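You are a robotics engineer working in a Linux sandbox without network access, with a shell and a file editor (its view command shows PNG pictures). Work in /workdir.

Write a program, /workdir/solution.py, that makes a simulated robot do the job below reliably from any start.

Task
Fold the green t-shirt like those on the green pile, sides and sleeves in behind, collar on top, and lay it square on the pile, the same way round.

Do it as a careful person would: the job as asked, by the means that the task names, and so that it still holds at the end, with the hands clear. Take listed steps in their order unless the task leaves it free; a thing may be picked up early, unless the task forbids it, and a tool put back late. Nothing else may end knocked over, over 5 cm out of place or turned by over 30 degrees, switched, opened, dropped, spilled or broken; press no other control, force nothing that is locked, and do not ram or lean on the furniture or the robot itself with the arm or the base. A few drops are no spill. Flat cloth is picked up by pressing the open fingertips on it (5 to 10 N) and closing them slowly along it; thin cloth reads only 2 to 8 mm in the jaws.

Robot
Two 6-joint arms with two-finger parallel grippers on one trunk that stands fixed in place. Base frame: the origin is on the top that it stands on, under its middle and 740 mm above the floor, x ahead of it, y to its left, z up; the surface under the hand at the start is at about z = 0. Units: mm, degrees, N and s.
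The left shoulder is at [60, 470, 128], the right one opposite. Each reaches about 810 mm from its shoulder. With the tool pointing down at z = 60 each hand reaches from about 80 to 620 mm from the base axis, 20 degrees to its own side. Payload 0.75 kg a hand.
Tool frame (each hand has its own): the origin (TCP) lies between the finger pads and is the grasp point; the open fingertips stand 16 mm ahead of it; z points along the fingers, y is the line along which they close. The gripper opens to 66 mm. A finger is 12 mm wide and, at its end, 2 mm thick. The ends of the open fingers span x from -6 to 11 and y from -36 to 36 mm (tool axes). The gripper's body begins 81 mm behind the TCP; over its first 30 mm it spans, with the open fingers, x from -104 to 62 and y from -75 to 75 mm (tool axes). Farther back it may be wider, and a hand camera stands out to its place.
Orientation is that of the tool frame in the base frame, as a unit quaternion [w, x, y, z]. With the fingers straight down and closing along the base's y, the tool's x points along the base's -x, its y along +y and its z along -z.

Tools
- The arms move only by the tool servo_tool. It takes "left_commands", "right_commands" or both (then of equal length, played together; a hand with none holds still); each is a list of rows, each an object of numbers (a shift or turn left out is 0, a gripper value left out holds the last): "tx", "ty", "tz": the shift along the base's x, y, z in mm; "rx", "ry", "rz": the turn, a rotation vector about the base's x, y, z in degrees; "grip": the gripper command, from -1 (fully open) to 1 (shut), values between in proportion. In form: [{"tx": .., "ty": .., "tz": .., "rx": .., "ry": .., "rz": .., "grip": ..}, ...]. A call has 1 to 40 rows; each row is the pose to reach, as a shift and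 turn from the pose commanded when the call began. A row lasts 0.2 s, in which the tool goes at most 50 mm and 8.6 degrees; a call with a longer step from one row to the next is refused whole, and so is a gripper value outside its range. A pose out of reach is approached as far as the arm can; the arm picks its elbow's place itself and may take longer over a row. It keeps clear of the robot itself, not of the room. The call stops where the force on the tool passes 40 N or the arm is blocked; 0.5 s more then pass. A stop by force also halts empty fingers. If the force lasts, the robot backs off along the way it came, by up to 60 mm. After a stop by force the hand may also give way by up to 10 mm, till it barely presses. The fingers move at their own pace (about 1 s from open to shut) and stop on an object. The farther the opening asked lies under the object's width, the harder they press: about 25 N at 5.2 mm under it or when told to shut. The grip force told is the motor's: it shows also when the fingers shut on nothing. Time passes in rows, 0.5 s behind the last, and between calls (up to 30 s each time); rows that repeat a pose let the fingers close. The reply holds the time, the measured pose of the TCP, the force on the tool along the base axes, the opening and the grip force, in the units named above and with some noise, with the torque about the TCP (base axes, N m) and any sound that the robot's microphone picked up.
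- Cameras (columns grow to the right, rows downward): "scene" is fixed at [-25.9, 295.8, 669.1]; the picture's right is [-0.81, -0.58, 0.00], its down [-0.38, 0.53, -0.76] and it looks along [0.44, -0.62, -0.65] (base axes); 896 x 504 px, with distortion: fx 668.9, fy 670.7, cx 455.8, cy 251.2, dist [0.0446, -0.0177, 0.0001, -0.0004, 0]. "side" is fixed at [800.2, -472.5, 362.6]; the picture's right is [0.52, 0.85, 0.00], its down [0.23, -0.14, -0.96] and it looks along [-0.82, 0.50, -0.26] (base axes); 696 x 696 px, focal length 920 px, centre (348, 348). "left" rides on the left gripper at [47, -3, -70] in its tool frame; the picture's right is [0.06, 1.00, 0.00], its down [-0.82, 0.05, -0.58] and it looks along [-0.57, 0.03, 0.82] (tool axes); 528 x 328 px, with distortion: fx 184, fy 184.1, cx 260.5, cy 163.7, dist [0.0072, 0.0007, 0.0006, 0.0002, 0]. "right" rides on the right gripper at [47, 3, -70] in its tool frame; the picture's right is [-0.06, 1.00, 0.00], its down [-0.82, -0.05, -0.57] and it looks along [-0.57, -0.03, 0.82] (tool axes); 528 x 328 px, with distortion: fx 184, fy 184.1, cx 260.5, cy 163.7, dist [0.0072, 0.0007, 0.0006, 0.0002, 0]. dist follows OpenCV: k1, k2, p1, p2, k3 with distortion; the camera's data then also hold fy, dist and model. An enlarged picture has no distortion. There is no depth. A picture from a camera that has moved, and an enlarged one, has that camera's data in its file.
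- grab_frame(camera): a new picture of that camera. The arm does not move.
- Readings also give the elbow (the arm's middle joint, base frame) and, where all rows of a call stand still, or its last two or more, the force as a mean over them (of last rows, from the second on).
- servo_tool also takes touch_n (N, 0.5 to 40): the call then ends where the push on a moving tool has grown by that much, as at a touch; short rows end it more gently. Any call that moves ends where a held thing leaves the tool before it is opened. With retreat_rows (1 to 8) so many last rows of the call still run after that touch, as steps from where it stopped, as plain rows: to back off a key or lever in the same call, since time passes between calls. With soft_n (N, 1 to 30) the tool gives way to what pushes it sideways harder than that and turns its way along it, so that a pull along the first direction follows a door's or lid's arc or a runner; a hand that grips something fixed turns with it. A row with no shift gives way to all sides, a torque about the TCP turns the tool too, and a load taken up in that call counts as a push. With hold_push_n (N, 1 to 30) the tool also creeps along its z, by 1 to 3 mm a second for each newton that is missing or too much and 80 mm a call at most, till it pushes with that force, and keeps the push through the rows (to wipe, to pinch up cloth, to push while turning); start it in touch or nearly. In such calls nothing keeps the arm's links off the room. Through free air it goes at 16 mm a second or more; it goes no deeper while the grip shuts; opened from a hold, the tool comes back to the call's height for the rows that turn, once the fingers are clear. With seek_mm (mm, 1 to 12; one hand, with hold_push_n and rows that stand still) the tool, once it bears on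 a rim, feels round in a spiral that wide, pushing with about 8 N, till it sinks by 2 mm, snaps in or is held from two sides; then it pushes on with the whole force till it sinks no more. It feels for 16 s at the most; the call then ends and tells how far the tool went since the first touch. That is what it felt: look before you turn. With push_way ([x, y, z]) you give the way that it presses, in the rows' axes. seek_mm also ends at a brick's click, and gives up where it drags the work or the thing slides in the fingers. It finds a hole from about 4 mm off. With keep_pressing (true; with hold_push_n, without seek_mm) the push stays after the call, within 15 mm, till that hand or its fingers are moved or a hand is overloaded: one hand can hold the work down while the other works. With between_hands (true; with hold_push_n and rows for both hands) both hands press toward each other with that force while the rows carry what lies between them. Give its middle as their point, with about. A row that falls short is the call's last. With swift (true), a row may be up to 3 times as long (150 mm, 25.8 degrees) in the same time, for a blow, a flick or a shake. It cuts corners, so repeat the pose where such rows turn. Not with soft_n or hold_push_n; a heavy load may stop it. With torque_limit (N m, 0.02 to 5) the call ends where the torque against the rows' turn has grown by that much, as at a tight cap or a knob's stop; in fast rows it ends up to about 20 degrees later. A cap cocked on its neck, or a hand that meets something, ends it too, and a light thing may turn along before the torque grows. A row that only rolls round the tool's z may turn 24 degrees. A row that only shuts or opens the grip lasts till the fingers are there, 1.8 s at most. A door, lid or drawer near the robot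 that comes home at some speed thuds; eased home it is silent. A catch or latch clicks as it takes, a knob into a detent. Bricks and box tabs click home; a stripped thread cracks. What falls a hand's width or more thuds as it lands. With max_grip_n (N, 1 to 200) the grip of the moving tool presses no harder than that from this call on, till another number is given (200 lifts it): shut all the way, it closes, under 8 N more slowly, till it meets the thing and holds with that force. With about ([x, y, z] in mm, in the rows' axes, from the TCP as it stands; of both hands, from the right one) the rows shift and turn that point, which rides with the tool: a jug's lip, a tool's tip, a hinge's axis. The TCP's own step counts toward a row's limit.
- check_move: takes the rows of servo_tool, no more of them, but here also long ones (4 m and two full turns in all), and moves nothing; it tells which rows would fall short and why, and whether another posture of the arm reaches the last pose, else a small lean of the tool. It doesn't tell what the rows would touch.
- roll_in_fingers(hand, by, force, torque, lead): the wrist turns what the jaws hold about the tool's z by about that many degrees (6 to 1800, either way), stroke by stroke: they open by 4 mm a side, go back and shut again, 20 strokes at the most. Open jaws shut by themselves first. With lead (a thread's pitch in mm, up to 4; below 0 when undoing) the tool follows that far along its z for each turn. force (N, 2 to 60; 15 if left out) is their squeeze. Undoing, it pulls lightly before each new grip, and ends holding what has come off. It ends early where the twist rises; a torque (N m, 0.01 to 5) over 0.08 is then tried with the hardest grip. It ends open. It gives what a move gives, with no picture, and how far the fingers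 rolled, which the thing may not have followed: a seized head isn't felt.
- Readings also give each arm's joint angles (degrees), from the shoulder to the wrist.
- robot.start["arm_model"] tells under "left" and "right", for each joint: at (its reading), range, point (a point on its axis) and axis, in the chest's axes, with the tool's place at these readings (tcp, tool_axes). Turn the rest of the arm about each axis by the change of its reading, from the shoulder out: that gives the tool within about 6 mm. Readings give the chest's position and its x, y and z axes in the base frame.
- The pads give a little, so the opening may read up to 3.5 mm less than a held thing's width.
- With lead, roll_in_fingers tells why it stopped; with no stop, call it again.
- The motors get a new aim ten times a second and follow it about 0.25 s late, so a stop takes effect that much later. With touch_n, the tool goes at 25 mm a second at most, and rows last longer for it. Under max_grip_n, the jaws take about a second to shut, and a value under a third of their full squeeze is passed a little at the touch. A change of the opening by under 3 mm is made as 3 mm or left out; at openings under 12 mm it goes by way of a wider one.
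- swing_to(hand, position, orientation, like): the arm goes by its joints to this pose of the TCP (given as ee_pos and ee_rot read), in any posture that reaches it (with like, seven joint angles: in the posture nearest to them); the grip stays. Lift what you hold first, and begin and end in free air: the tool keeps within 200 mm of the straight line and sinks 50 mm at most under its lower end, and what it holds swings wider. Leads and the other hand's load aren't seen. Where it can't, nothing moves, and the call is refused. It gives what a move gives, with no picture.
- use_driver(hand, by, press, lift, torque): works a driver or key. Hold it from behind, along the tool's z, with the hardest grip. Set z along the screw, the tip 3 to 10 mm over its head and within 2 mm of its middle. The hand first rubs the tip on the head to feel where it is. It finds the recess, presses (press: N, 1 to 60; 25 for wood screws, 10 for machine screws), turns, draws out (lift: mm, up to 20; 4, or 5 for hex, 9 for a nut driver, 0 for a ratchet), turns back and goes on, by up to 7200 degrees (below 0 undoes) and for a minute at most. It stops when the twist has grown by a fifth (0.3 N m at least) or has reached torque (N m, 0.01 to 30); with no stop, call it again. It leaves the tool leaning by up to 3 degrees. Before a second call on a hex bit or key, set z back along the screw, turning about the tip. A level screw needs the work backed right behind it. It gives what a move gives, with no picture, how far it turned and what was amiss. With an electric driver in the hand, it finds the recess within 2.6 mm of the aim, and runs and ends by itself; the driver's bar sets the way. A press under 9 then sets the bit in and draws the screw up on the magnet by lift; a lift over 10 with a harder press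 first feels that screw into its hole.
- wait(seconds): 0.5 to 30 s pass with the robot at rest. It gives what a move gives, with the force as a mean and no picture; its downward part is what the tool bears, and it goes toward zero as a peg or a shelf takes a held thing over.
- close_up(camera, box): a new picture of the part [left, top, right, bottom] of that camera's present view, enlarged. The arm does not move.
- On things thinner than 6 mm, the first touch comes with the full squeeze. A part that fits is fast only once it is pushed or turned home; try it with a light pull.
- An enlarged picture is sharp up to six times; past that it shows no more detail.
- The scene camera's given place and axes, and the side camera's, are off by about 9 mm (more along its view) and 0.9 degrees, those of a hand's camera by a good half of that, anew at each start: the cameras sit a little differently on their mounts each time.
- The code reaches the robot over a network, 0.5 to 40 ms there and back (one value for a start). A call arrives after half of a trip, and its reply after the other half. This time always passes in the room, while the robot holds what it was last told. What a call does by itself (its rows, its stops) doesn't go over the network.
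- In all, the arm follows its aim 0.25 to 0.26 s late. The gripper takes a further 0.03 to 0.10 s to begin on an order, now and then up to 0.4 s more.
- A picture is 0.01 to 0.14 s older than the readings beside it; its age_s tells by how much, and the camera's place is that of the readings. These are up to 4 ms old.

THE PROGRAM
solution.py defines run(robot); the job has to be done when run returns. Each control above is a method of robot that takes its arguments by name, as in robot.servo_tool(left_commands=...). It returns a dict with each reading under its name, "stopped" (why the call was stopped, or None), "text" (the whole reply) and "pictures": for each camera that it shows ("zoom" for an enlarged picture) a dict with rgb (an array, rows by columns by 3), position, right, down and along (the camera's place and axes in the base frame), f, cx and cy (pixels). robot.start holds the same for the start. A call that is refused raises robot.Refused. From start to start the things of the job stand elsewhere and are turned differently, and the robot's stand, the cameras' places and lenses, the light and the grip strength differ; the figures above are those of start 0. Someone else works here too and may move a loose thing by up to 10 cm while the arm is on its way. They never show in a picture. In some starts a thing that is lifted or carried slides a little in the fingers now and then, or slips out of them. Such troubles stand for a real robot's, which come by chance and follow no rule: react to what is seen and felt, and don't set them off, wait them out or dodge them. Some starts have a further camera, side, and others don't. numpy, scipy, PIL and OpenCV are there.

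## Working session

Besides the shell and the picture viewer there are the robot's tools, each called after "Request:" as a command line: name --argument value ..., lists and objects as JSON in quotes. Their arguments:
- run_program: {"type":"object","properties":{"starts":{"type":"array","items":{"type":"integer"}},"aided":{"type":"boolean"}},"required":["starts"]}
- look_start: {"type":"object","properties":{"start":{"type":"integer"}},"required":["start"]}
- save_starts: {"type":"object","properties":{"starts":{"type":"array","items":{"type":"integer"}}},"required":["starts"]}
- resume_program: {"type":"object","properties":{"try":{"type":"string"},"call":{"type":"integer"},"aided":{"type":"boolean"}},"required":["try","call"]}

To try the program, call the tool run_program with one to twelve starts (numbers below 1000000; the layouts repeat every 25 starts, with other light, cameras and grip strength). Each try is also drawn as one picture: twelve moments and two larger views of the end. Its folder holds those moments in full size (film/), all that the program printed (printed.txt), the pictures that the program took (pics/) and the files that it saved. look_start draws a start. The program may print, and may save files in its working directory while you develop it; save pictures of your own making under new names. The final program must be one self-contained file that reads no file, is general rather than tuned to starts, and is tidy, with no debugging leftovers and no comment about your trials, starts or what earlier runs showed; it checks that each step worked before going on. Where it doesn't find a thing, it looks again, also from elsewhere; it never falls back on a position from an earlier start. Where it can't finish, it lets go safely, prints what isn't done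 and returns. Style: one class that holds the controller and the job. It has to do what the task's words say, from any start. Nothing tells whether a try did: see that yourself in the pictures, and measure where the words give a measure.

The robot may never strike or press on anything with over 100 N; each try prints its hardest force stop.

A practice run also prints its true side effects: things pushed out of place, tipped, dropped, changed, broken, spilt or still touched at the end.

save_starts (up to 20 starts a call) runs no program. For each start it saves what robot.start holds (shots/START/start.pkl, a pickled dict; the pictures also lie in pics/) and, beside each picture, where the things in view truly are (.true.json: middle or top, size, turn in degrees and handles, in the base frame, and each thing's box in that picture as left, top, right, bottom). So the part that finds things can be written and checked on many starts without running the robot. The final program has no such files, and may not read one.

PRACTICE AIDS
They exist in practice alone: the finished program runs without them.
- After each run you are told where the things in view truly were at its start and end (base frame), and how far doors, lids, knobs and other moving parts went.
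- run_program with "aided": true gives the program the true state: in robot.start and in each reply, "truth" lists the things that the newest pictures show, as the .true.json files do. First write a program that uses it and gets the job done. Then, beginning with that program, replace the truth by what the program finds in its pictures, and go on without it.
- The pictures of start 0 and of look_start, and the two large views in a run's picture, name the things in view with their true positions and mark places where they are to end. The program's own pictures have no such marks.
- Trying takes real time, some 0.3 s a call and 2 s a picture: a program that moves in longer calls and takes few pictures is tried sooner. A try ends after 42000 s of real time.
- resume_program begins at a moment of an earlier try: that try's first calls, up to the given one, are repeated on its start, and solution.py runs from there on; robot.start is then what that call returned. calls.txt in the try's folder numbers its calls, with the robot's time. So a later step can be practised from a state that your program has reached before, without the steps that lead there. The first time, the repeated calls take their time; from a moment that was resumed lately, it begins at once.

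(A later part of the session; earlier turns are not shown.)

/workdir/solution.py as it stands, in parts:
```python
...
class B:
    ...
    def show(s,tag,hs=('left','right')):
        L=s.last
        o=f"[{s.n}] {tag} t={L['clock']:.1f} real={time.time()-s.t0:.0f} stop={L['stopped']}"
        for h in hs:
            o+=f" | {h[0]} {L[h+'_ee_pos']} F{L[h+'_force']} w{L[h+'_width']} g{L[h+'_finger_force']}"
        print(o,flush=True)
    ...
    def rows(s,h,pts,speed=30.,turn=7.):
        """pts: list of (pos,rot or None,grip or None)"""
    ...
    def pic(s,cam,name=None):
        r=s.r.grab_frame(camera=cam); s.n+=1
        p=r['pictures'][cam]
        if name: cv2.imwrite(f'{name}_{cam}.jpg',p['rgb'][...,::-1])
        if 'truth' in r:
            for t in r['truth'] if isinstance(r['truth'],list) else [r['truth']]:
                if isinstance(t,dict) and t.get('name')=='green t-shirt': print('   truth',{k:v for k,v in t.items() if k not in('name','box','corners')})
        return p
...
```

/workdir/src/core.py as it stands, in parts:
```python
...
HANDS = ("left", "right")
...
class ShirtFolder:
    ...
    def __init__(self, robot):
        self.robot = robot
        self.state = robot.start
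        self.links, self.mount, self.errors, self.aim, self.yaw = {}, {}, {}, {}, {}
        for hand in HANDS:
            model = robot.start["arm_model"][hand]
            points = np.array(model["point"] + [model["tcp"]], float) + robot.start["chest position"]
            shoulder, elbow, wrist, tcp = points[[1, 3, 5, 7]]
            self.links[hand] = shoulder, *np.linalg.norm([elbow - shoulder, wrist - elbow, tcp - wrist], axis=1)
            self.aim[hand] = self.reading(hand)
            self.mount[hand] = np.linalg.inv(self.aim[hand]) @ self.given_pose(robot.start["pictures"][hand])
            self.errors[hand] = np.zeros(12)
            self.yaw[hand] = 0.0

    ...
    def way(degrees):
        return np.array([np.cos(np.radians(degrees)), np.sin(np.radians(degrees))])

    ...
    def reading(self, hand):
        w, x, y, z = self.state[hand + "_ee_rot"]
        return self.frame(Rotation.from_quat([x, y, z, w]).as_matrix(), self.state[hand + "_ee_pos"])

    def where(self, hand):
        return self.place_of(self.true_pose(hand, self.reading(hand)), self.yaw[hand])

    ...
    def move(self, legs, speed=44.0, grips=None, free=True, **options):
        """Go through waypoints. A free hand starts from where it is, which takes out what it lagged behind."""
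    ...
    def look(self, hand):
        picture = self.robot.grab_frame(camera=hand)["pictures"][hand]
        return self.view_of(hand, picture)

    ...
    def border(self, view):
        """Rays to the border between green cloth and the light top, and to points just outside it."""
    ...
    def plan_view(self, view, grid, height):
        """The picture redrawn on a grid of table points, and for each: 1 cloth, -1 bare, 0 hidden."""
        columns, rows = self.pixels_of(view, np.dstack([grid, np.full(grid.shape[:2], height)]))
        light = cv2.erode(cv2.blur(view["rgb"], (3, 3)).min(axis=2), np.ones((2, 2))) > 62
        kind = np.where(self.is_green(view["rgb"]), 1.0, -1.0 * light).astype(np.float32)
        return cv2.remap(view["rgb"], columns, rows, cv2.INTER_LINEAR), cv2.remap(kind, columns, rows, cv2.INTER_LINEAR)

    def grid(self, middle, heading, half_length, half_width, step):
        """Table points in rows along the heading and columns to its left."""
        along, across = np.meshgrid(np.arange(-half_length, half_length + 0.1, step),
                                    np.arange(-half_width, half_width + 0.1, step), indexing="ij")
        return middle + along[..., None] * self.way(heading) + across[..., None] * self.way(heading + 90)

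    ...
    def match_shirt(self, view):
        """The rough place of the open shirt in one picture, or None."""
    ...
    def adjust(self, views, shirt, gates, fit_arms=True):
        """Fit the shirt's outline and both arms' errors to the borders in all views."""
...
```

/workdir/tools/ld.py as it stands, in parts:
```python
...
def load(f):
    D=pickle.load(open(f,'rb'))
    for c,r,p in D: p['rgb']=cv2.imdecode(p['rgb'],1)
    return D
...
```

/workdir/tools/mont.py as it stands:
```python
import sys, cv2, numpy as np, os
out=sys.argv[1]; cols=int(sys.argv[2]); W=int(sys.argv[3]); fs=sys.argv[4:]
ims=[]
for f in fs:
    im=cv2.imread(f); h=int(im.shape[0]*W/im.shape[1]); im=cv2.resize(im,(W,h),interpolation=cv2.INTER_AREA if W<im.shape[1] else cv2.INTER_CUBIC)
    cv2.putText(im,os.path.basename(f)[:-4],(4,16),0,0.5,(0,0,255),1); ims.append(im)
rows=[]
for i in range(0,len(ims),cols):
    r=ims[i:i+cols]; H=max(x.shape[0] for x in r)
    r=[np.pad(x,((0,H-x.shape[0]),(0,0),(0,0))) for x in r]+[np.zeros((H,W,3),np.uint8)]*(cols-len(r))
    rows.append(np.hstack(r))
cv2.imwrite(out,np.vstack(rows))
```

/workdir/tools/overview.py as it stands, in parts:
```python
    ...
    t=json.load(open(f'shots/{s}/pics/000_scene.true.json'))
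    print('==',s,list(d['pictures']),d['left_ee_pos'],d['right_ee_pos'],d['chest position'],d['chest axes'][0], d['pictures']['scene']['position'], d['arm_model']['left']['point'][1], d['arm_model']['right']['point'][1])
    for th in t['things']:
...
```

```bash
cd /workdir; cat > src/dev.py <<'E'

import time, pickle
class Dev(ShirtFolder):
    PARK={'left':[300,400,280,-20,0,0],'right':[300,-420,280,20,0,0]}
    def __init__(s,robot):
        super().__init__(robot); s.t0=time.time(); s.f=open('log.txt','w'); s.k=0
    def log(s,*a):
        with np.printoptions(precision=1,suppress=True,linewidth=200): print(*a,file=s.f,flush=True)
    def play(s,rows,grips=None,**o):
        ok=super().play(rows,grips,**o); L=s.state
        for h in rows:
            s.log(f"t={L['clock']:.1f} r={time.time()-s.t0:.0f} n={len(rows[h])}",h[0],'want',np.array(rows[h][-1]),'err',s.where(h)-rows[h][-1],'F',L[h+'_force'],'w',L[h+'_width'],L[h+'_finger_force'],(L['stopped'] or '')[:90])
        return ok
    def shot(s,name,*cams):
        for c in cams:
            if c not in s.robot.start['pictures']: continue
            r=s.robot.grab_frame(camera=c); p=r['pictures'][c]; s.k+=1
            cv2.imwrite(f'v{s.k:02d}_{name}_{c}.jpg',p['rgb'][...,::-1])
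        for t in r.get('truth',[]):
            if t['name']=='green t-shirt': s.log('  TRUTH',name,t['own_corners'],t['neck'],t['top_z'])
    def top(s,name,hand):
        v=s.look(hand); im=s.plan_view(v,s.grid(np.array([290.,-100]),180,290,320,1.)[:,::-1],5)[0][...,::-1].copy()
        for x in range(0,580,100): cv2.line(im,(0,580-x),(640,580-x),(255,128,0),1)
        for y in range(-400,220,100): cv2.line(im,(y+420,0),(y+420,580),(255,128,0),1)
        s.k+=1; cv2.imwrite(f'v{s.k:02d}_{name}_top.jpg',im[:,::-1])
    def calibrate(s):
        s.move({h:[s.PARK[h]] for h in HANDS},grips={h:66 for h in HANDS}); V=[]; sh=None
        tour={'right':[[130,-100,284,0,0,0],[300,-250,145,90,0,0],[480,-100,185,175,5,9],[300,-130,185,-70,0,10]],
              'left':[[130,0,284,0,0,0],[300,50,145,-90,0,0],[420,0,135,-170,10,-17],[300,-30,185,80,0,-20]]}
        for h in ('right','left'):
            for p in tour[h]:
                s.move({h:[p]}); s.state=s.robot.wait(seconds=.5); v=s.look(h); v['border']=s.border(v); V.append(v)
                if sh is None: sh=s.match_shirt(v)
                sh=s.adjust(V,sh,(60,40,25,12))
            s.move({h:[s.PARK[h]]})
        s.shirt=sh=s.adjust(V,sh,(8,5,5)); s.log('shirt',sh,[v['fit'] for v in V]); s.log('CAL',repr({h:s.errors[h].round(5).tolist() for h in HANDS}),sh.round(1).tolist())
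    def at(s,x,v):
        return s.shirt[:2]+(x-285)*s.way(s.shirt[2])+v*s.way(s.shirt[2]+90)
    def pinch(s,spec,push=7,rows=7,compensate=1.,z0=0):
        """spec: hand -> (inner finger xy, outward heading, opening, yaw, lean)"""
        a={};b={};op={}
        for h,(p,out,o,yaw,lean) in spec.items():
            a[h]=np.r_[p+s.way(out)*o/2,z0+6,yaw,lean]; b[h]=a[h]-np.r_[s.way(out)*(o/2-3)*compensate,0,0,0,0]; op[h]=o
        s.move({h:[np.r_[a[h][:2],max(s.where(h)[2]*.5,60),a[h][3:]],a[h]+[0,0,22,0,0,0]] for h in a},grips=op)
        s.move({h:[a[h]] for h in a},speed=15)
        n0=4
        R={h:[a[h]]*n0+[a[h]+(b[h]-a[h])*(k+1)/rows for k in range(rows)]+[b[h]]*2 for h in a}
        G={h:[op[h]]*n0+list(np.linspace(op[h],0,rows+1)[1:])+[0,0] for h in a}
        s.play(R,G,hold_push_n=push,push_way=[0,0,-1])
        for h in a: s.aim[h][2,3]=s.reading(h)[2,3]-8
        return b
    def arc(s,p,q,k=.65,n=8):
        p=np.array(p,float); q=np.array(q,float); d=np.linalg.norm(q[:2]-p[:2])/2; out=[]
        for i in range(1,n+1):
            th=np.pi*i/n; f=(1-np.cos(th))/2; f=.6*f+.4*i/n; w=p+(q-p)*f; w[2]+=k*d*np.sin(th); out.append(w)
        return out
    def release(s,ends,away,opening=36):
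        s.play({h:[e+[0,0,.3*k,0,0,0] for k in range(4)]+[e+np.r_[away[h],0,0,0]*f for f in (.3,.6,1)]+[e+np.r_[away[h],0,0,0]+[0,0,35,0,0,0]] for h,e in ends.items()},{h:opening for h in ends})
E
cat > exp/e4.py <<'E'
def run(robot):
    s=Dev(robot); key=robot.start['left_ee_pos'][1]
    var={44.3:'A',-1.8:'B',35.0:'C',2.2:'D',14.3:'E'}[key]
    s.calibrate(); F=95
    def one(h,x,v,o,name,lean=25):
        sg=np.sign(v); b=s.pinch({h:(s.at(x,v),90*sg,o,0,[0,0])}); s.shot(name+'pinch',h)
        e=np.r_[s.at(x,sg*(2*F-abs(v))),14,0,0,sg*lean]; A=s.arc(b[h],e)
        s.move({h:A},speed=30,free=False); s.shot(name+'end','scene')
        s.release({h:e},{h:[0,-sg*25,40]}); s.move({h:[[130,-100,284,0,0,0]]},grips={h:66}); s.top(name,h); s.shot(name,'scene')
    if var=='A':
        one('right',205,-205,44,'sl'); one('right',480,-140,36,'hem')
    if var=='B':
        one('right',480,-125,36,'hem'); one('right',205,-190,36,'sl')
    if var=='D':
        one('right',245,-185,40,'sl')
    if var=='C':
        b=s.pinch({'left':(s.at(205,205),90,44,0,[0,0]),'right':(s.at(485,140),90,36,0,[42,0])}); s.shot('pinch','left','right')
        e={'left':np.r_[s.at(205,2*F-205),14,0,0,-12],'right':np.r_[s.at(485,2*F-140),14,0,30,10]}
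        s.move({h:s.arc(b[h],e[h]) for h in b},speed=30,free=False); s.shot('end','scene')
        s.release(e,{'left':[0,-10,40],'right':[0,-20,40]}); s.move({'left':[s.PARK['left']],'right':[[130,-100,284,0,0,0]]},grips={h:66 for h in b}); s.top('C','right'); s.shot('C','scene')
    if var=='E':
        b=s.pinch({'right':(s.at(205,205),90,44,0,[0,0]) if 0 else (s.at(195,190),90,44,0,[20,0]),'left':(s.at(480,140),90,36,0,[15,0])}); s.shot('pinch','left','right')
        c0=s.shirt[:2]; W={h:[] for h in b}
        for i in range(0,10):
            f=i/9; a=90*f; c=c0+np.array([25,-35])*np.sin(f*np.pi/2)
            for h in b:
                r=b[h][:2]-c0; W[h].append(np.r_[c+r[0]*s.way(a)+r[1]*s.way(a+90),12,a,b[h][4:]*(1-f)])
        s.move(W,speed=30,free=False); s.shot('turned','scene','side')
        e={h:W[h][-1]+[2*d,0,2,0,-25,0] for h,d in(('right',190-F),('left',140-F))}
        s.move({h:s.arc(W[h][-1],e[h]) for h in b},speed=30,free=False); s.shot('end','scene')
        s.release(e,{h:[20,0,40] for h in b}); s.move({'left':[s.PARK['left']],'right':[[130,-100,284,0,0,0]]},grips={h:66 for h in b}); s.top('E','right'); s.shot('E','scene')
E
cat src/core.py src/dev.py exp/e4.py > solution.py; python3 -c "import solution"
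```

```text
(no output)
```

Request:
run_program --starts '[0,1,3,4,5]' --aided true

```text
start 0: the program ran to its end; ended at 78 s after 47 calls; force stops 0; side effects: none; picture: runs/007_start0/film.png
truly, at the start (base frame, mm): green t-shirt middle [279.0, -100.0, 2.0], its own corners (two of the hem, then the upper outer ends) [[510.0, 67.0, 2.0], [511.0, -266.0, 2.0], [164.0, -352.0, 3.0], [164.0, 153.0, 3.0]], the middle of its top edge [76.0, -100.0, 2.0], 100% lying open; folded green t-shirt middle [387.0, 282.0, 31.0], turned 80.0 degrees; folded green t-shirt middle [391.0, 295.0, 10.0], turned 77.0 degrees
truly, at the end (base frame, mm): green t-shirt middle [278.0, -76.0, 4.0], its own corners (two of the hem, then the upper outer ends) [[505.0, 64.0, 2.0], [506.0, -177.0, 7.0], [178.0, -53.0, 17.0], [160.0, 143.0, 2.0]], the middle of its top edge [77.0, -111.0, 2.0], 79% lying open; folded green t-shirt middle [387.0, 282.0, 31.0], turned 80.0 degrees; folded green t-shirt middle [391.0, 295.0, 10.0], turned 77.0 degrees

start 1: the program ran to its end; ended at 82 s after 47 calls; force stops 0; side effects: none; picture: runs/007_start1/film.png
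truly, at the start (base frame, mm): green t-shirt middle [279.0, -100.0, 2.0], its own corners (two of the hem, then the upper outer ends) [[510.0, 67.0, 2.0], [511.0, -266.0, 2.0], [164.0, -352.0, 3.0], [164.0, 153.0, 3.0]], the middle of its top edge [76.0, -100.0, 2.0], 100% lying open; folded green t-shirt middle [374.0, 284.0, 31.0], turned 107.0 degrees; folded green t-shirt middle [372.0, 287.0, 10.0], turned 104.0 degrees
truly, at the end (base frame, mm): green t-shirt middle [287.0, -82.0, 5.0], its own corners (two of the hem, then the upper outer ends) [[520.0, 54.0, 2.0], [501.0, -182.0, 17.0], [206.0, -120.0, 22.0], [173.0, 147.0, 2.0]], the middle of its top edge [87.0, -106.0, 2.0], 81% lying open; folded green t-shirt middle [374.0, 284.0, 31.0], turned 107.0 degrees; folded green t-shirt middle [372.0, 287.0, 10.0], turned 104.0 degrees

start 3: the program ran to its end; ended at 65 s after 38 calls; force stops 0; side effects: none; picture: runs/007_start3/film.png
truly, at the start (base frame, mm): green t-shirt middle [279.0, -100.0, 2.0], its own corners (two of the hem, then the upper outer ends) [[510.0, 67.0, 2.0], [511.0, -266.0, 2.0], [164.0, -352.0, 3.0], [164.0, 153.0, 3.0]], the middle of its top edge [76.0, -100.0, 2.0], 100% lying open; folded green t-shirt middle [350.0, 247.0, 31.0], turned 94.0 degrees; folded green t-shirt middle [348.0, 253.0, 10.0], turned 92.0 degrees
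truly, at the end (base frame, mm): green t-shirt middle [285.0, -96.0, 3.0], its own corners (two of the hem, then the upper outer ends) [[497.0, 44.0, 4.0], [518.0, -253.0, 2.0], [171.0, -343.0, 3.0], [202.0, 42.0, 33.0]], the middle of its top edge [82.0, -91.0, 2.0], 97% lying open; folded green t-shirt middle [350.0, 247.0, 31.0], turned 94.0 degrees; folded green t-shirt middle [348.0, 253.0, 10.0], turned 92.0 degrees

start 4: the program ran to its end; ended at 71 s after 41 calls; force stops 0; side effects: none; picture: runs/007_start4/film.png
truly, at the start (base frame, mm): green t-shirt middle [279.0, -100.0, 2.0], its own corners (two of the hem, then the upper outer ends) [[510.0, 67.0, 2.0], [510.0, -266.0, 2.0], [164.0, -352.0, 3.0], [164.0, 152.0, 3.0]], the middle of its top edge [76.0, -100.0, 2.0], 100% lying open; folded green t-shirt middle [359.0, 368.0, 31.0], turned 90.0 degrees; folded green t-shirt middle [360.0, 377.0, 10.0], turned 88.0 degrees
truly, at the end (base frame, mm): green t-shirt middle [276.0, -178.0, 6.0], its own corners (two of the hem, then the upper outer ends) [[248.0, 80.0, 11.0], [466.0, -21.0, 3.0], [402.0, -375.0, 2.0], [281.0, -260.0, 29.0]], the middle of its top edge [142.0, -343.0, 6.0], 69% lying open; folded green t-shirt middle [359.0, 368.0, 31.0], turned 90.0 degrees; folded green t-shirt middle [360.0, 377.0, 10.0], turned 88.0 degrees

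start 5: the program ran to its end; ended at 61 s after 37 calls; force stops 0; side effects: none; picture: runs/007_start5/film.png
truly, at the start (base frame, mm): green t-shirt middle [279.0, -100.0, 2.0], its own corners (two of the hem, then the upper outer ends) [[510.0, 67.0, 2.0], [510.0, -266.0, 2.0], [164.0, -352.0, 3.0], [164.0, 152.0, 3.0]], the middle of its top edge [76.0, -100.0, 2.0], 100% lying open; folded green t-shirt middle [359.0, 378.0, 31.0], turned 93.0 degrees; folded green t-shirt middle [358.0, 385.0, 10.0], turned 91.0 degrees
truly, at the end (base frame, mm): green t-shirt middle [278.0, -81.0, 5.0], its own corners (two of the hem, then the upper outer ends) [[506.0, 62.0, 2.0], [466.0, -256.0, 2.0], [207.0, -173.0, 13.0], [163.0, 143.0, 2.0]], the middle of its top edge [78.0, -110.0, 2.0], 81% lying open; folded green t-shirt middle [359.0, 378.0, 31.0], turned 93.0 degrees; folded green t-shirt middle [358.0, 385.0, 10.0], turned 91.0 degrees
```

```bash
cd /workdir; tail -n +12 runs/007_start0/log.txt | cut -c1-230
```

```text
t=48.6 r=42 n=14 l want [300. 400. 280. -20.   0.   0.] err [-2.9 -2.7 14.6 -0.5 -3.2 -0. ] F [1.5, -1.5, -0.2] w 66.0 0.2 
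shirt [ 283.  -102.3    0.4 -209.6   -0.  -211.8   24.5 -218.6   41.5 -226.1   52.2 -212.2   70.4 -186.1  137.8 -157.4  194.5 -114.8  264.8  -20.9  203.7  -37.3  166.   225.7  165. ] [(np.float64(0.958974358974359), 187), (np.floa
CAL {'left': [0.01411, 0.00509, -0.00665, -0.05048, 0.01688, 0.02822, 0.00755, 0.00103, 0.00152, 1.22669, -0.08352, 4.47202], 'right': [0.0108, 0.01137, -0.0107, -0.03855, 0.02505, -0.03991, 0.00333, 0.00477, -0.00046, 3.85718, 4.
t=50.9 r=44 n=8 r want [ 204.4 -329.8   28.     0.     0.     0. ] err [-1.3  1.3  5.9  0.5  1.3 -0.2] F [-0.9, -0.1, 2.0] w 43.9 0.2 
t=51.8 r=49 n=2 r want [ 204.4 -329.8    6.     0.     0.     0. ] err [ 0.1  1.2  0.2 -0.2  0.1 -0.4] F [0.1, 0.7, 2.1] w 43.9 0.0 
t=54.9 r=97 n=13 r want [ 204.4 -310.8    6.     0.     0.     0. ] err [ 1.8 -3.5 -3.6 -0.8  0.  -0.4] F [0.6, -3.0, 6.4] w 2.9 24.6 
  TRUTH slpinch [[505.0, 65.0, 2.0], [513.0, -268.0, 2.0], [189.0, -341.0, 8.0], [160.0, 143.0, 2.0]] [77.0, -111.0, 2.0] 19.0
t=58.7 r=159 n=16 r want [202.9 -87.9  14.    0.    0.  -25. ] err [ 1.2 -5.2  3.1 -0.4 -0.4 -1.1] F [-0.1, -5.3, -0.1] w 2.9 24.9 
  TRUTH slend [[505.0, 64.0, 2.0], [506.0, -177.0, 7.0], [179.0, -113.0, 28.0], [160.0, 143.0, 2.0]] [77.0, -111.0, 2.0] 31.0
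t=61.3 r=190 n=8 r want [202.9 -62.9  89.    0.    0.  -25. ] err [ 4.6 -2.9 -6.6 -0.9 -0.7 -2. ] F [0.2, -1.2, -2.0] w 35.8 0.1 
t=62.8 r=190 n=5 r want [ 130. -100.  284.    0.    0.    0.] err [-0.7  4.5 -0.3  0.4  0.2 -0.3] F [0.4, 0.1, -1.8] w 65.8 0.0 
  TRUTH sl [[505.0, 64.0, 2.0], [506.0, -177.0, 7.0], [178.0, -53.0, 17.0], [160.0, 143.0, 2.0]] [77.0, -111.0, 2.0] 28.0
t=66.1 r=194 n=13 r want [ 478.9 -259.    28.     0.     0.     0. ] err [-2.6 -2.  12.3 -0.2 -0.2  1.7] F [-0.2, 0.9, 1.3] w 35.8 0.1 
t=67.2 r=195 n=3 r want [ 478.9 -259.     6.     0.     0.     0. ] err [ 0.7 -1.8 -0.2 -0.2  0.   0.2] F [0.0, -1.2, 1.7] w 35.8 0.1 
t=70.3 r=198 n=13 r want [ 478.9 -244.     6.     0.     0.     0. ] err [ 0.8 -7.8 -7.4 -0.1  0.1 -0. ] F [-6.0, -5.6, 9.7] w 0.0 18.9 
  TRUTH hempinch [[505.0, 64.0, 2.0], [506.0, -177.0, 7.0], [178.0, -53.0, 17.0], [160.0, 143.0, 2.0]] [77.0, -111.0, 2.0] 28.0
t=72.5 r=205 n=8 r want [ 478.3 -151.    14.     0.     0.   -25. ] err [-0.6 -3.8 -0.5  0.6 -0.7 -0.4] F [-6.6, -6.2, -0.4] w 0.0 18.5 
  TRUTH hemend [[505.0, 64.0, 2.0], [506.0, -177.0, 7.0], [178.0, -53.0, 17.0], [160.0, 143.0, 2.0]] [77.0, -111.0, 2.0] 28.0
t=74.9 r=229 n=8 r want [ 478.3 -126.    89.     0.     0.   -25. ] err [ -0.8 -13.2 -52.2  -0.2  -0.8  -0.2] F [-2.5, -4.2, 0.1] w 36.0 0.2 
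t=77.7 r=231 n=10 r want [ 130. -100.  284.    0.    0.    0.] err [ 5.7  4.2 -1.9  0.2  1.  -1.6] F [1.6, 2.2, -0.9] w 66.0 0.0 
  TRUTH hem [[505.0, 64.0, 2.0], [506.0, -177.0, 7.0], [178.0, -53.0, 17.0], [160.0, 143.0, 2.0]] [77.0, -111.0, 2.0] 27.0
```

```bash
cd /workdir; ls runs/007_start*/v*.jpg | tr '\n' ' '; R=runs/007_start; python3 tools/mont.py view/m.png 4 400 ${R}0/*sl_top.jpg ${R}1/*hem_top.jpg ${R}1/*sl_top.jpg ${R}5/*top.jpg ${R}3/*top.jpg ${R}4/*top.jpg ${R}4/*turned_scene.jpg ${R}4/*E_scene.jpg ${R}0/*slpinch*.jpg ${R}0/*slend*.jpg ${R}0/*_sl_scene.jpg ${R}3/*end_scene.jpg ${R}1/*hempinch*.jpg ${R}1/*slpinch*.jpg ${R}3/*pinch_left.jpg ${R}3/*pinch_right.jpg
```

```text
runs/007_start0/v01_slpinch_right.jpg runs/007_start0/v02_slend_scene.jpg runs/007_start0/v03_sl_top.jpg runs/007_start0/v04_sl_scene.jpg runs/007_start0/v05_hempinch_right.jpg runs/007_start0/v06_hemend_scene.jpg runs/007_start0/v07_hem_top.jpg runs/007_start0/v08_hem_scene.jpg runs/007_start1/v01_hempinch_right.jpg runs/007_start1/v02_hemend_scene.jpg runs/007_start1/v03_hem_top.jpg runs/007_start1/v04_hem_scene.jpg runs/007_start1/v05_slpinch_right.jpg runs/007_start1/v06_slend_scene.jpg runs/007_start1/v07_sl_top.jpg runs/007_start1/v08_sl_scene.jpg runs/007_start3/v01_pinch_left.jpg runs/007_start3/v02_pinch_right.jpg runs/007_start3/v03_end_scene.jpg runs/007_start3/v04_C_top.jpg runs/007_start3/v05_C_scene.jpg runs/007_start4/v01_pinch_left.jpg runs/007_start4/v02_pinch_right.jpg runs/007_start4/v03_turned_scene.jpg runs/007_start4/v04_turned_side.jpg runs/007_start4/v05_end_scene.jpg runs/007_start4/v06_E_top.jpg runs/007_start4/v07_E_scene.jpg runs/007_start5/v01_slpinch_right.jpg runs/007_start5/v02_slend_scene.jpg runs/007_start5/v03_sl_top.jpg runs/007_start5/v04_sl_scene.jpg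 
```

View /workdir/view/m.png

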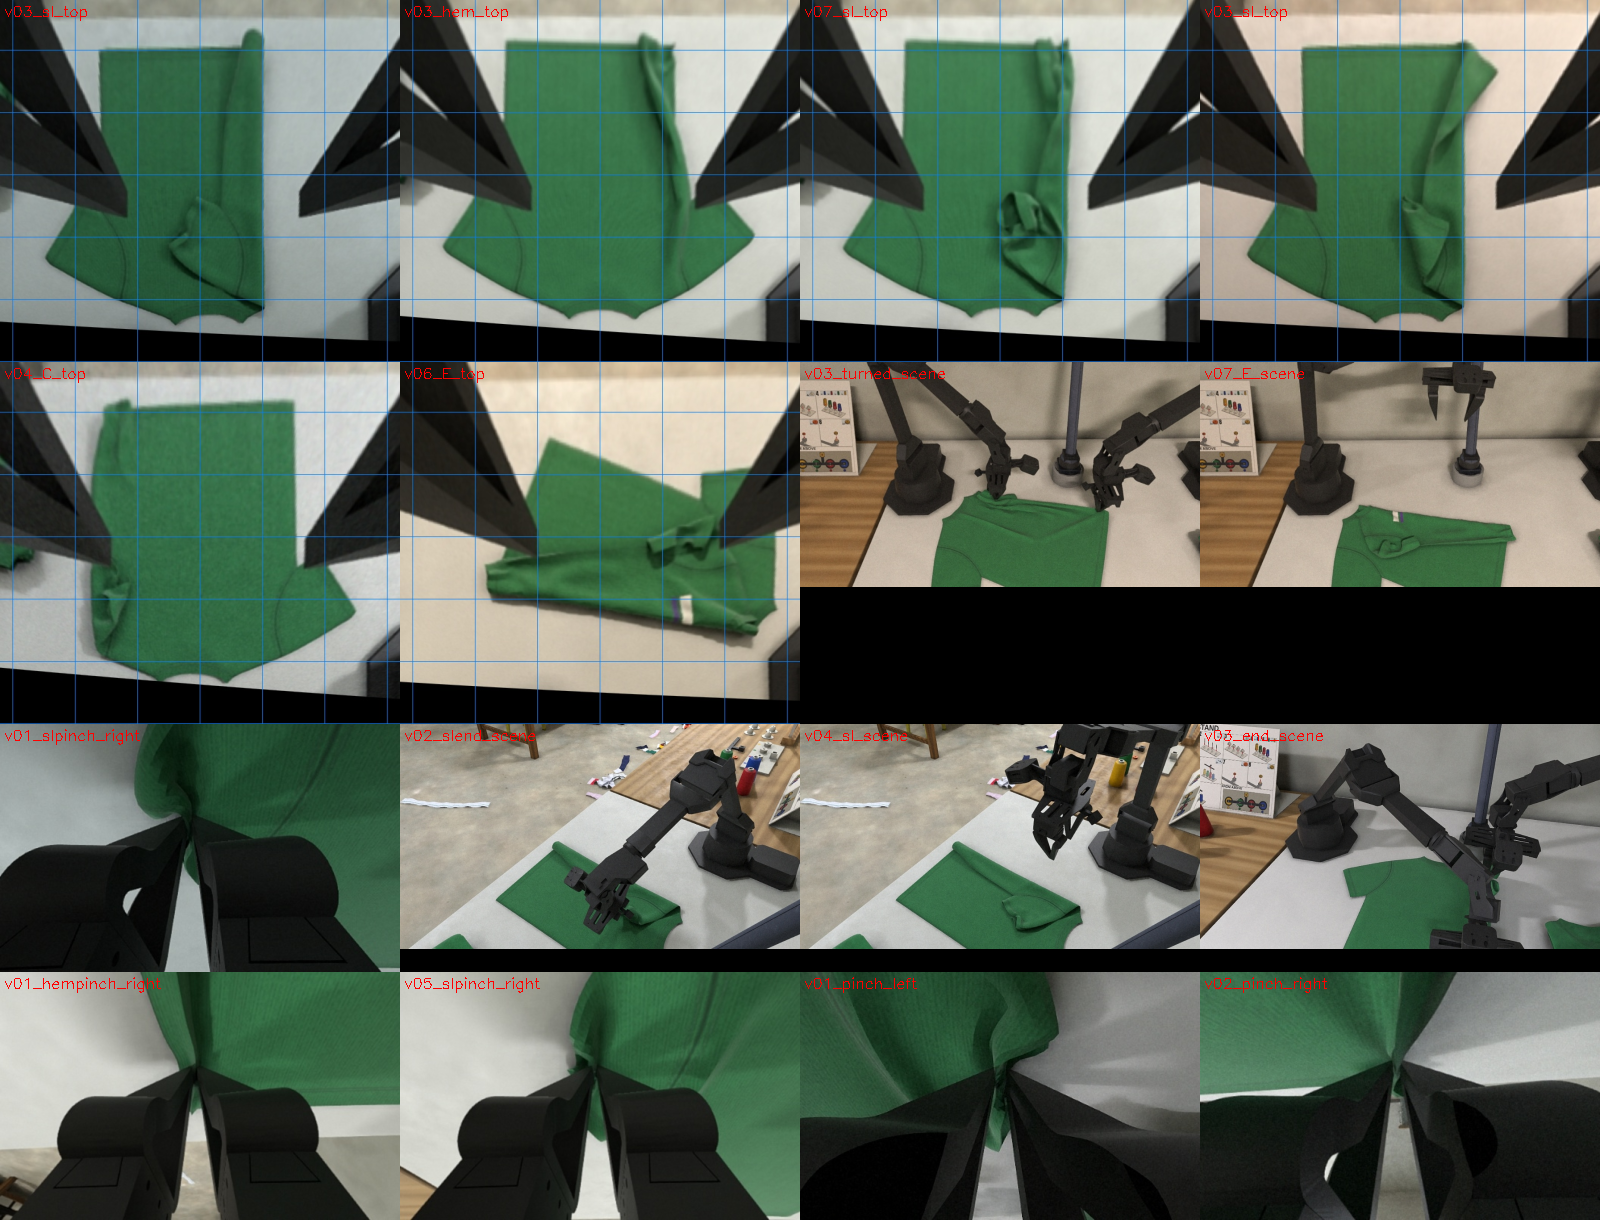

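```bash
cd /workdir; R=runs/007_start; python3 - <<'E'
import cv2, numpy as np
R='/workdir/runs/007_start'
a=cv2.resize(cv2.imread(R+'0/v04_sl_scene.jpg')[230:504,300:680],None,fx=2.1,fy=2.1,interpolation=cv2.INTER_CUBIC)
b=cv2.resize(cv2.imread(R+'0/v01_slpinch_right.jpg'),(a.shape[1],int(328*a.shape[1]/528)))
c=cv2.imread(R+'0/v03_sl_top.jpg'); d=cv2.imread(R+'5/v03_sl_top.jpg')
l=np.vstack([a,b]); r=np.vstack([c,d]); H=max(len(l),len(r))
cv2.imwrite('/workdir/view/m.png',np.hstack([np.pad(x,((0,H-len(x)),(0,0),(0,0))) for x in (l,r)]))
E
for s in 1 3; do tail -n +15 ${R}$s/log.txt | cut -c1-170; done
```

```text
t=50.6 r=45 n=10 r want [ 481.5 -242.9   28.     0.     0.     0. ] err [-2.  -0.9  3.6  0.2  0.7 -0.5] F [1.1, 0.8, 1.3] w 36.0 0.1 
t=51.5 r=50 n=2 r want [ 481.5 -242.9    6.     0.     0.     0. ] err [-2.3  1.5  0.2  0.1  0.3 -0.2] F [0.6, 1.5, 2.1] w 36.0 0.0 
t=54.6 r=110 n=13 r want [ 481.5 -227.9    6.     0.     0.     0. ] err [ 0.5 -6.4 -1.4 -0.1  0.4  0.1] F [-5.1, -4.2, 9.3] w 2.5 7.9 
  TRUTH hempinch [[520.0, 54.0, 2.0], [505.0, -249.0, 7.0], [168.0, -355.0, 2.0], [175.0, 149.0, 3.0]] [82.0, -102.0, 2.0] 18.0
t=56.8 r=143 n=8 r want [ 481.3 -164.9   14.     0.     0.   -25. ] err [-3.4 -3.7  0.1  0.6 -0.4 -0.3] F [-6.6, -6.5, 0.0] w 2.4 8.1 
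  TRUTH hemend [[520.0, 54.0, 2.0], [503.0, -181.0, 16.0], [191.0, -344.0, 2.0], [175.0, 149.0, 2.0]] [83.0, -103.0, 2.0] 27.0
t=60.1 r=181 n=8 r want [ 481.3 -139.9   89.     0.     0.   -25. ] err [ -1.   -4.5 -40.1   0.7  -0.3  -0.6] F [1.0, 0.7, 0.8] w 36.4 0.1 
t=62.8 r=184 n=10 r want [ 130. -100.  284.    0.    0.    0.] err [ 2.9  3.1 -2.1 -0.3  0.4 -1.8] F [0.7, 0.9, -2.2] w 66.0 0.0 
  TRUTH hem [[520.0, 54.0, 2.0], [505.0, -187.0, 16.0], [191.0, -344.0, 2.0], [175.0, 149.0, 2.0]] [83.0, -103.0, 2.0] 28.0
t=65.4 r=187 n=10 r want [ 206.7 -308.8   28.     0.     0.     0. ] err [-3.7 -1.9 15.  -0.5  0.1  2.4] F [0.0, 0.6, 0.9] w 36.0 0.0 
t=66.5 r=190 n=3 r want [ 206.7 -308.8    6.     0.     0.     0. ] err [ 0.5  0.9 -1.6 -0.1  0.2  0.5] F [0.4, -0.4, 1.7] w 36.0 0.1 
t=69.6 r=229 n=13 r want [ 206.7 -293.8    6.     0.     0.     0. ] err [ 0.3 -3.2 -2.6  0.2  0.1 -0.3] F [-1.4, -4.0, 8.9] w 2.4 7.5 
  TRUTH slpinch [[520.0, 54.0, 2.0], [504.0, -187.0, 15.0], [196.0, -309.0, 9.0], [173.0, 147.0, 2.0]] [87.0, -106.0, 2.0] 31.0
t=73.0 r=264 n=14 r want [ 206.1 -100.8   14.     0.     0.   -25. ] err [-0.9 -3.7  2.9  0.7 -0.1 -0.8] F [-0.9, -5.3, 0.5] w 2.2 7.4 
  TRUTH slend [[520.0, 54.0, 2.0], [501.0, -182.0, 17.0], [203.0, -120.0, 16.0], [173.0, 147.0, 2.0]] [87.0, -106.0, 2.0] 37.0
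t=80.5 r=330 n=8 r want [206.1 -75.8  89.    0.    0.  -25. ] err [ 0.4 -2.4 -5.   0.1 -0.5 -1.8] F [0.0, -0.6, -0.9] w 36.3 0.1 
t=82.0 r=332 n=5 r want [ 130. -100.  284.    0.   -0.    0.] err [ 2.3  6.3  1.2  0.1  0.2 -0.3] F [-0.3, -0.2, -2.1] w 66.0 0.2 
  TRUTH sl [[520.0, 54.0, 2.0], [501.0, -182.0, 17.0], [206.0, -120.0, 22.0], [173.0, 147.0, 2.0]] [87.0, -106.0, 2.0] 35.0
t=51.9 r=45 n=16 l want [205.1 128.3  28.    0.    0.    0. ] err [ -2.7   8.7 117.2  -0.5   0.3   1.5] F [-0.6, 4.2, -1.6] w 44.0 0.1 
t=51.9 r=45 n=16 r want [485.1  59.4  28.    0.   42.    0. ] err [ -9.2 -24.9 118.8   1.3  -1.7  -0.4] F [-1.2, -2.4, 1.0] w 36.0 0.1 
t=54.6 r=55 n=10 l want [205.1 128.3   6.    0.    0.    0. ] err [-0.2 -5.3  5.8 -0.1  0.4 -0.9] F [0.0, -2.3, 1.4] w 44.0 0.2 
t=54.6 r=55 n=10 r want [485.1  59.4   6.    0.   42.    0. ] err [ 1.4 -4.9 -3.4  0.4  0.4 -0.9] F [2.8, 7.3, 4.0] w 36.3 0.9 
t=57.7 r=110 n=13 l want [205.1 109.3   6.    0.    0.    0. ] err [ 2.5 -0.9 -5.7  0.2  0.3 -0.7] F [-1.4, 6.3, 8.6] w 5.8 2.9 
t=57.7 r=110 n=13 r want [485.1  44.4   6.    0.   42.    0. ] err [ 1.7  2.7 -3.1  0.6  1.7  0.6] F [5.1, 8.2, 6.3] w 4.2 3.1 
  TRUTH pinch [[500.0, 55.0, 10.0], [518.0, -253.0, 2.0], [171.0, -343.0, 3.0], [174.0, 131.0, 2.0]] [82.0, -91.0, 2.0] 23.0
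t=59.8 r=149 n=16 l want [ 205.2 -113.7   14.     0.     0.   -12. ] err [  1.3 140.3  62.9   0.2   0.3   7.8] F [-1.7, 5.3, -0.3] w 3.2 20.8 
t=59.8 r=149 n=16 r want [485.1 -48.6  14.    0.   30.   10. ] err [-4.6 52.1  6.5  0.1  6.4 -7.5] F [3.7, 7.5, -2.2] w 2.6 20.9 
  TRUTH end [[493.0, 13.0, 25.0], [518.0, -253.0, 2.0], [171.0, -343.0, 3.0], [180.0, 54.0, 71.0]] [82.0, -91.0, 2.0] 97.0
t=62.4 r=182 n=8 l want [ 205.2 -123.7   89.     0.     0.   -12. ] err [  1.9 138.2  55.5   0.2   0.2   8.4] F [-0.3, 2.7, -2.6] w 36.2 0.1 
t=62.4 r=182 n=8 r want [485.1 -68.6  89.    0.   30.   10. ] err [-4.6 52.5  1.5  0.9  5.9 -7.5] F [0.4, -0.6, -2.6] w 35.5 0.1 
t=64.9 r=184 n=10 l want [300. 400. 280. -20.   0.   0.] err [-2.9 -6.3  7.5  0.2 -1.9 -1.8] F [-0.9, 0.3, -2.3] w 65.9 0.1 
t=64.9 r=184 n=10 r want [ 130. -100.  284.    0.    0.    0.] err [ 7.3  3.9 15.3 -1.1  1.8 -0.7] F [-0.2, -0.2, -2.4] w 65.4 0.0 
  TRUTH C [[497.0, 44.0, 4.0], [518.0, -253.0, 2.0], [171.0, -343.0, 3.0], [202.0, 42.0, 33.0]] [82.0, -91.0, 2.0] 38.0
```

View /workdir/view/m.png

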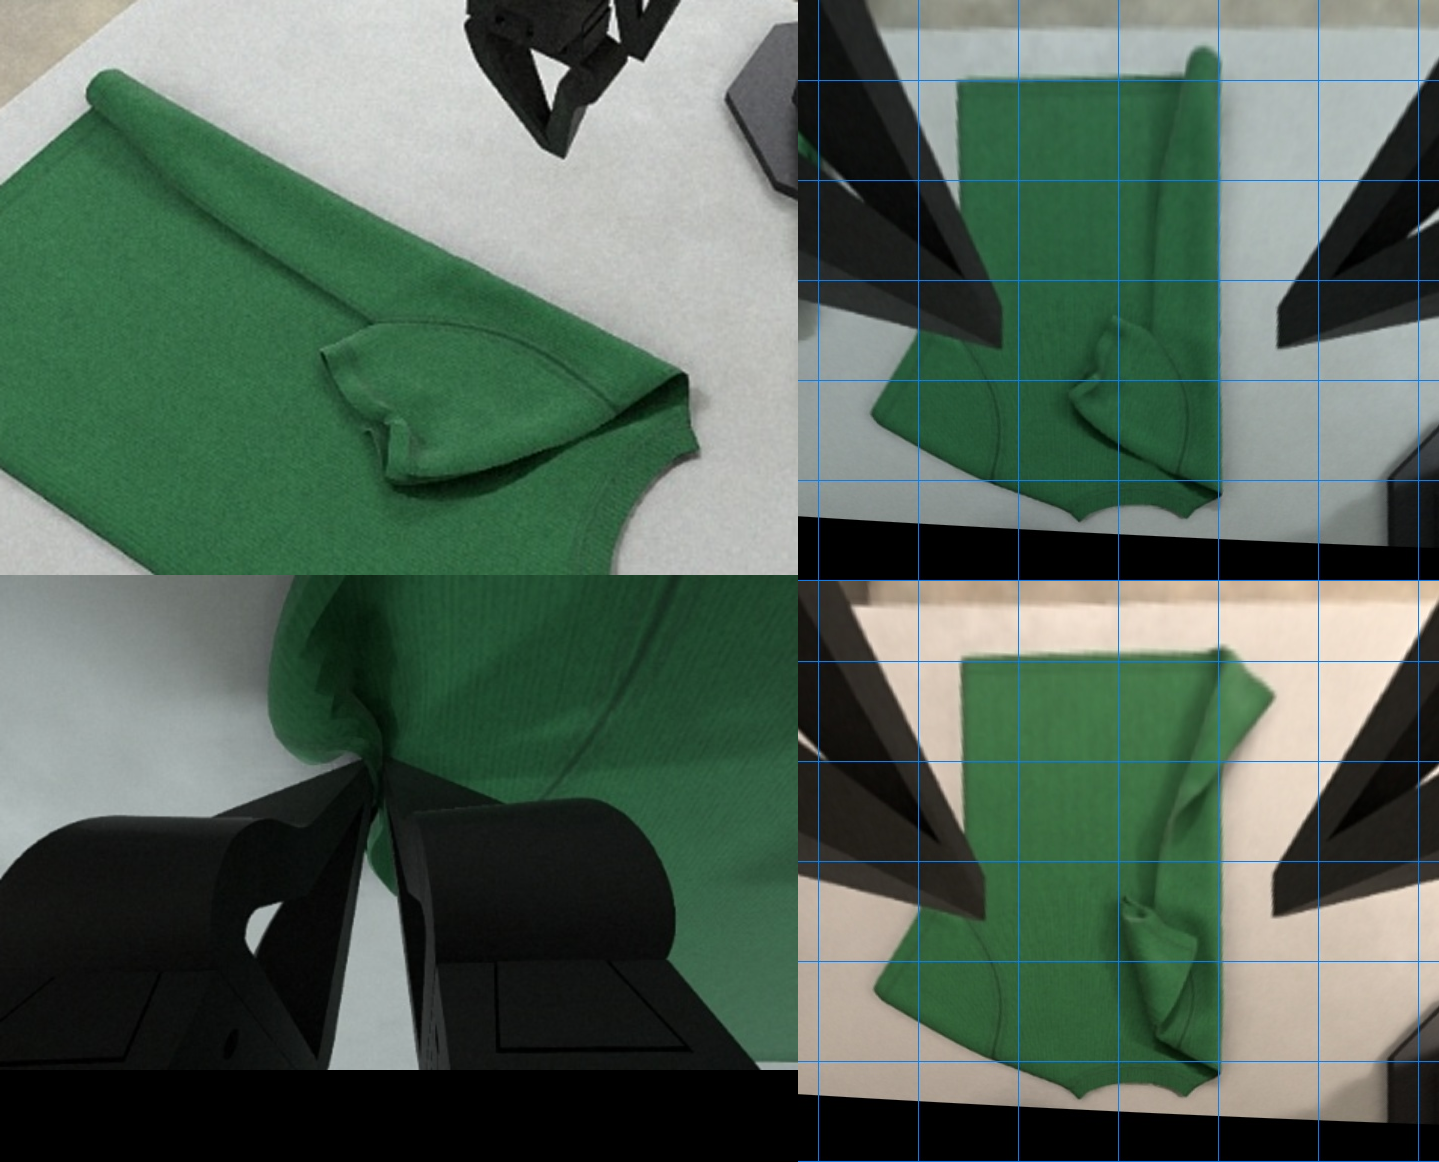

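```bash
cd /workdir; python3 - <<'E'
s=open('src/dev.py').read()
s=s.replace("""        return ok
""","""        ex=[l for l in L['text'].split('\\n') if not l.startswith(('clock','left_','right_','chest','left joints','right joints'))]
        if ex: s.log('   TEXT',' | '.join(ex)[:300])
        return ok
    def zoom(s,name,h,box=(180,50,348,190)):
        p=s.robot.close_up(camera=h,box=list(box))['pictures']['zoom']; s.k+=1; cv2.imwrite(f'v{s.k:02d}_{name}_zoom.jpg',p['rgb'][...,::-1])
""")
s+='''
import json
KEYS=%s
def start_no(robot):
    k=[*robot.start['left_ee_pos'],*robot.start['right_ee_pos']]
    return int(np.argmin(np.linalg.norm(np.array(KEYS)-k,axis=1)))
'''%str([[*d['left_ee_pos'],*d['right_ee_pos']] for d in (__import__('pickle').load(open(f'shots/{i}/start.pkl','rb')) for i in range(25))])
open('src/dev.py','w').write(s)
E
cat > exp/e5.py <<'E'
def run(robot):
    s=Dev(robot); var=start_no(robot)
    s.calibrate(); F=95; h='right'
    def one(x,v,o,name,lean=25,out=90,k=.65,speed=30,over=0,dx=0,swift=False):
        sg=np.sign(v); y0=(out-90)*sg; b=s.pinch({h:(s.at(x,v),out*sg,o,y0,[0,0])}); s.zoom(name+'pinch',h)
        e=np.r_[s.at(x,sg*(2*F-abs(v))),14,-y0,0,sg*lean]
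        if over:
            e2=e+[0,-sg*over,40,0,0,0]; A=s.arc(b[h],e2,k)+[e+[0,-sg*over/3,30,0,0,0],e]
        else: A=s.arc(b[h],e,k)
        for i,a in enumerate(A[:8]): a[0]+=dx*np.sin(np.pi*(i+1)/8)
        if swift: s.play({h:[A[i] for i in (1,3,5,7,7)]},swift=True)
        else: s.move({h:A},speed=speed,free=False)
        s.release({h:e},{h:[0,-sg*25,40]}); s.move({h:[[130,-100,284,0,0,0]]},grips={h:66}); s.top(name,h); s.shot(name,'scene')
    if var==0: one(490,-148,32,'hem'); one(210,-215,36,'sl')
    if var==1: one(490,-148,40,'hem',out=45); one(205,-220,36,'sl',out=57)
    if var==2: one(205,-205,44,'sl',swift=True,k=.8)
    if var==3: one(205,-205,44,'sl',over=70,k=.7)
    if var==4: one(420,-148,32,'hem'); one(210,-215,36,'sl')
    if var==5: one(205,-205,44,'sl',k=1.0,dx=-25)
    if var==6: one(205,-205,44,'sl',k=.4,dx=25)
    if var==7: one(490,-154,26,'hem',k=1.); one(230,-205,36,'sl')
E
cat src/core.py src/dev.py exp/e5.py > solution.py; python3 -c "import solution"
```

```text
(no output)
```

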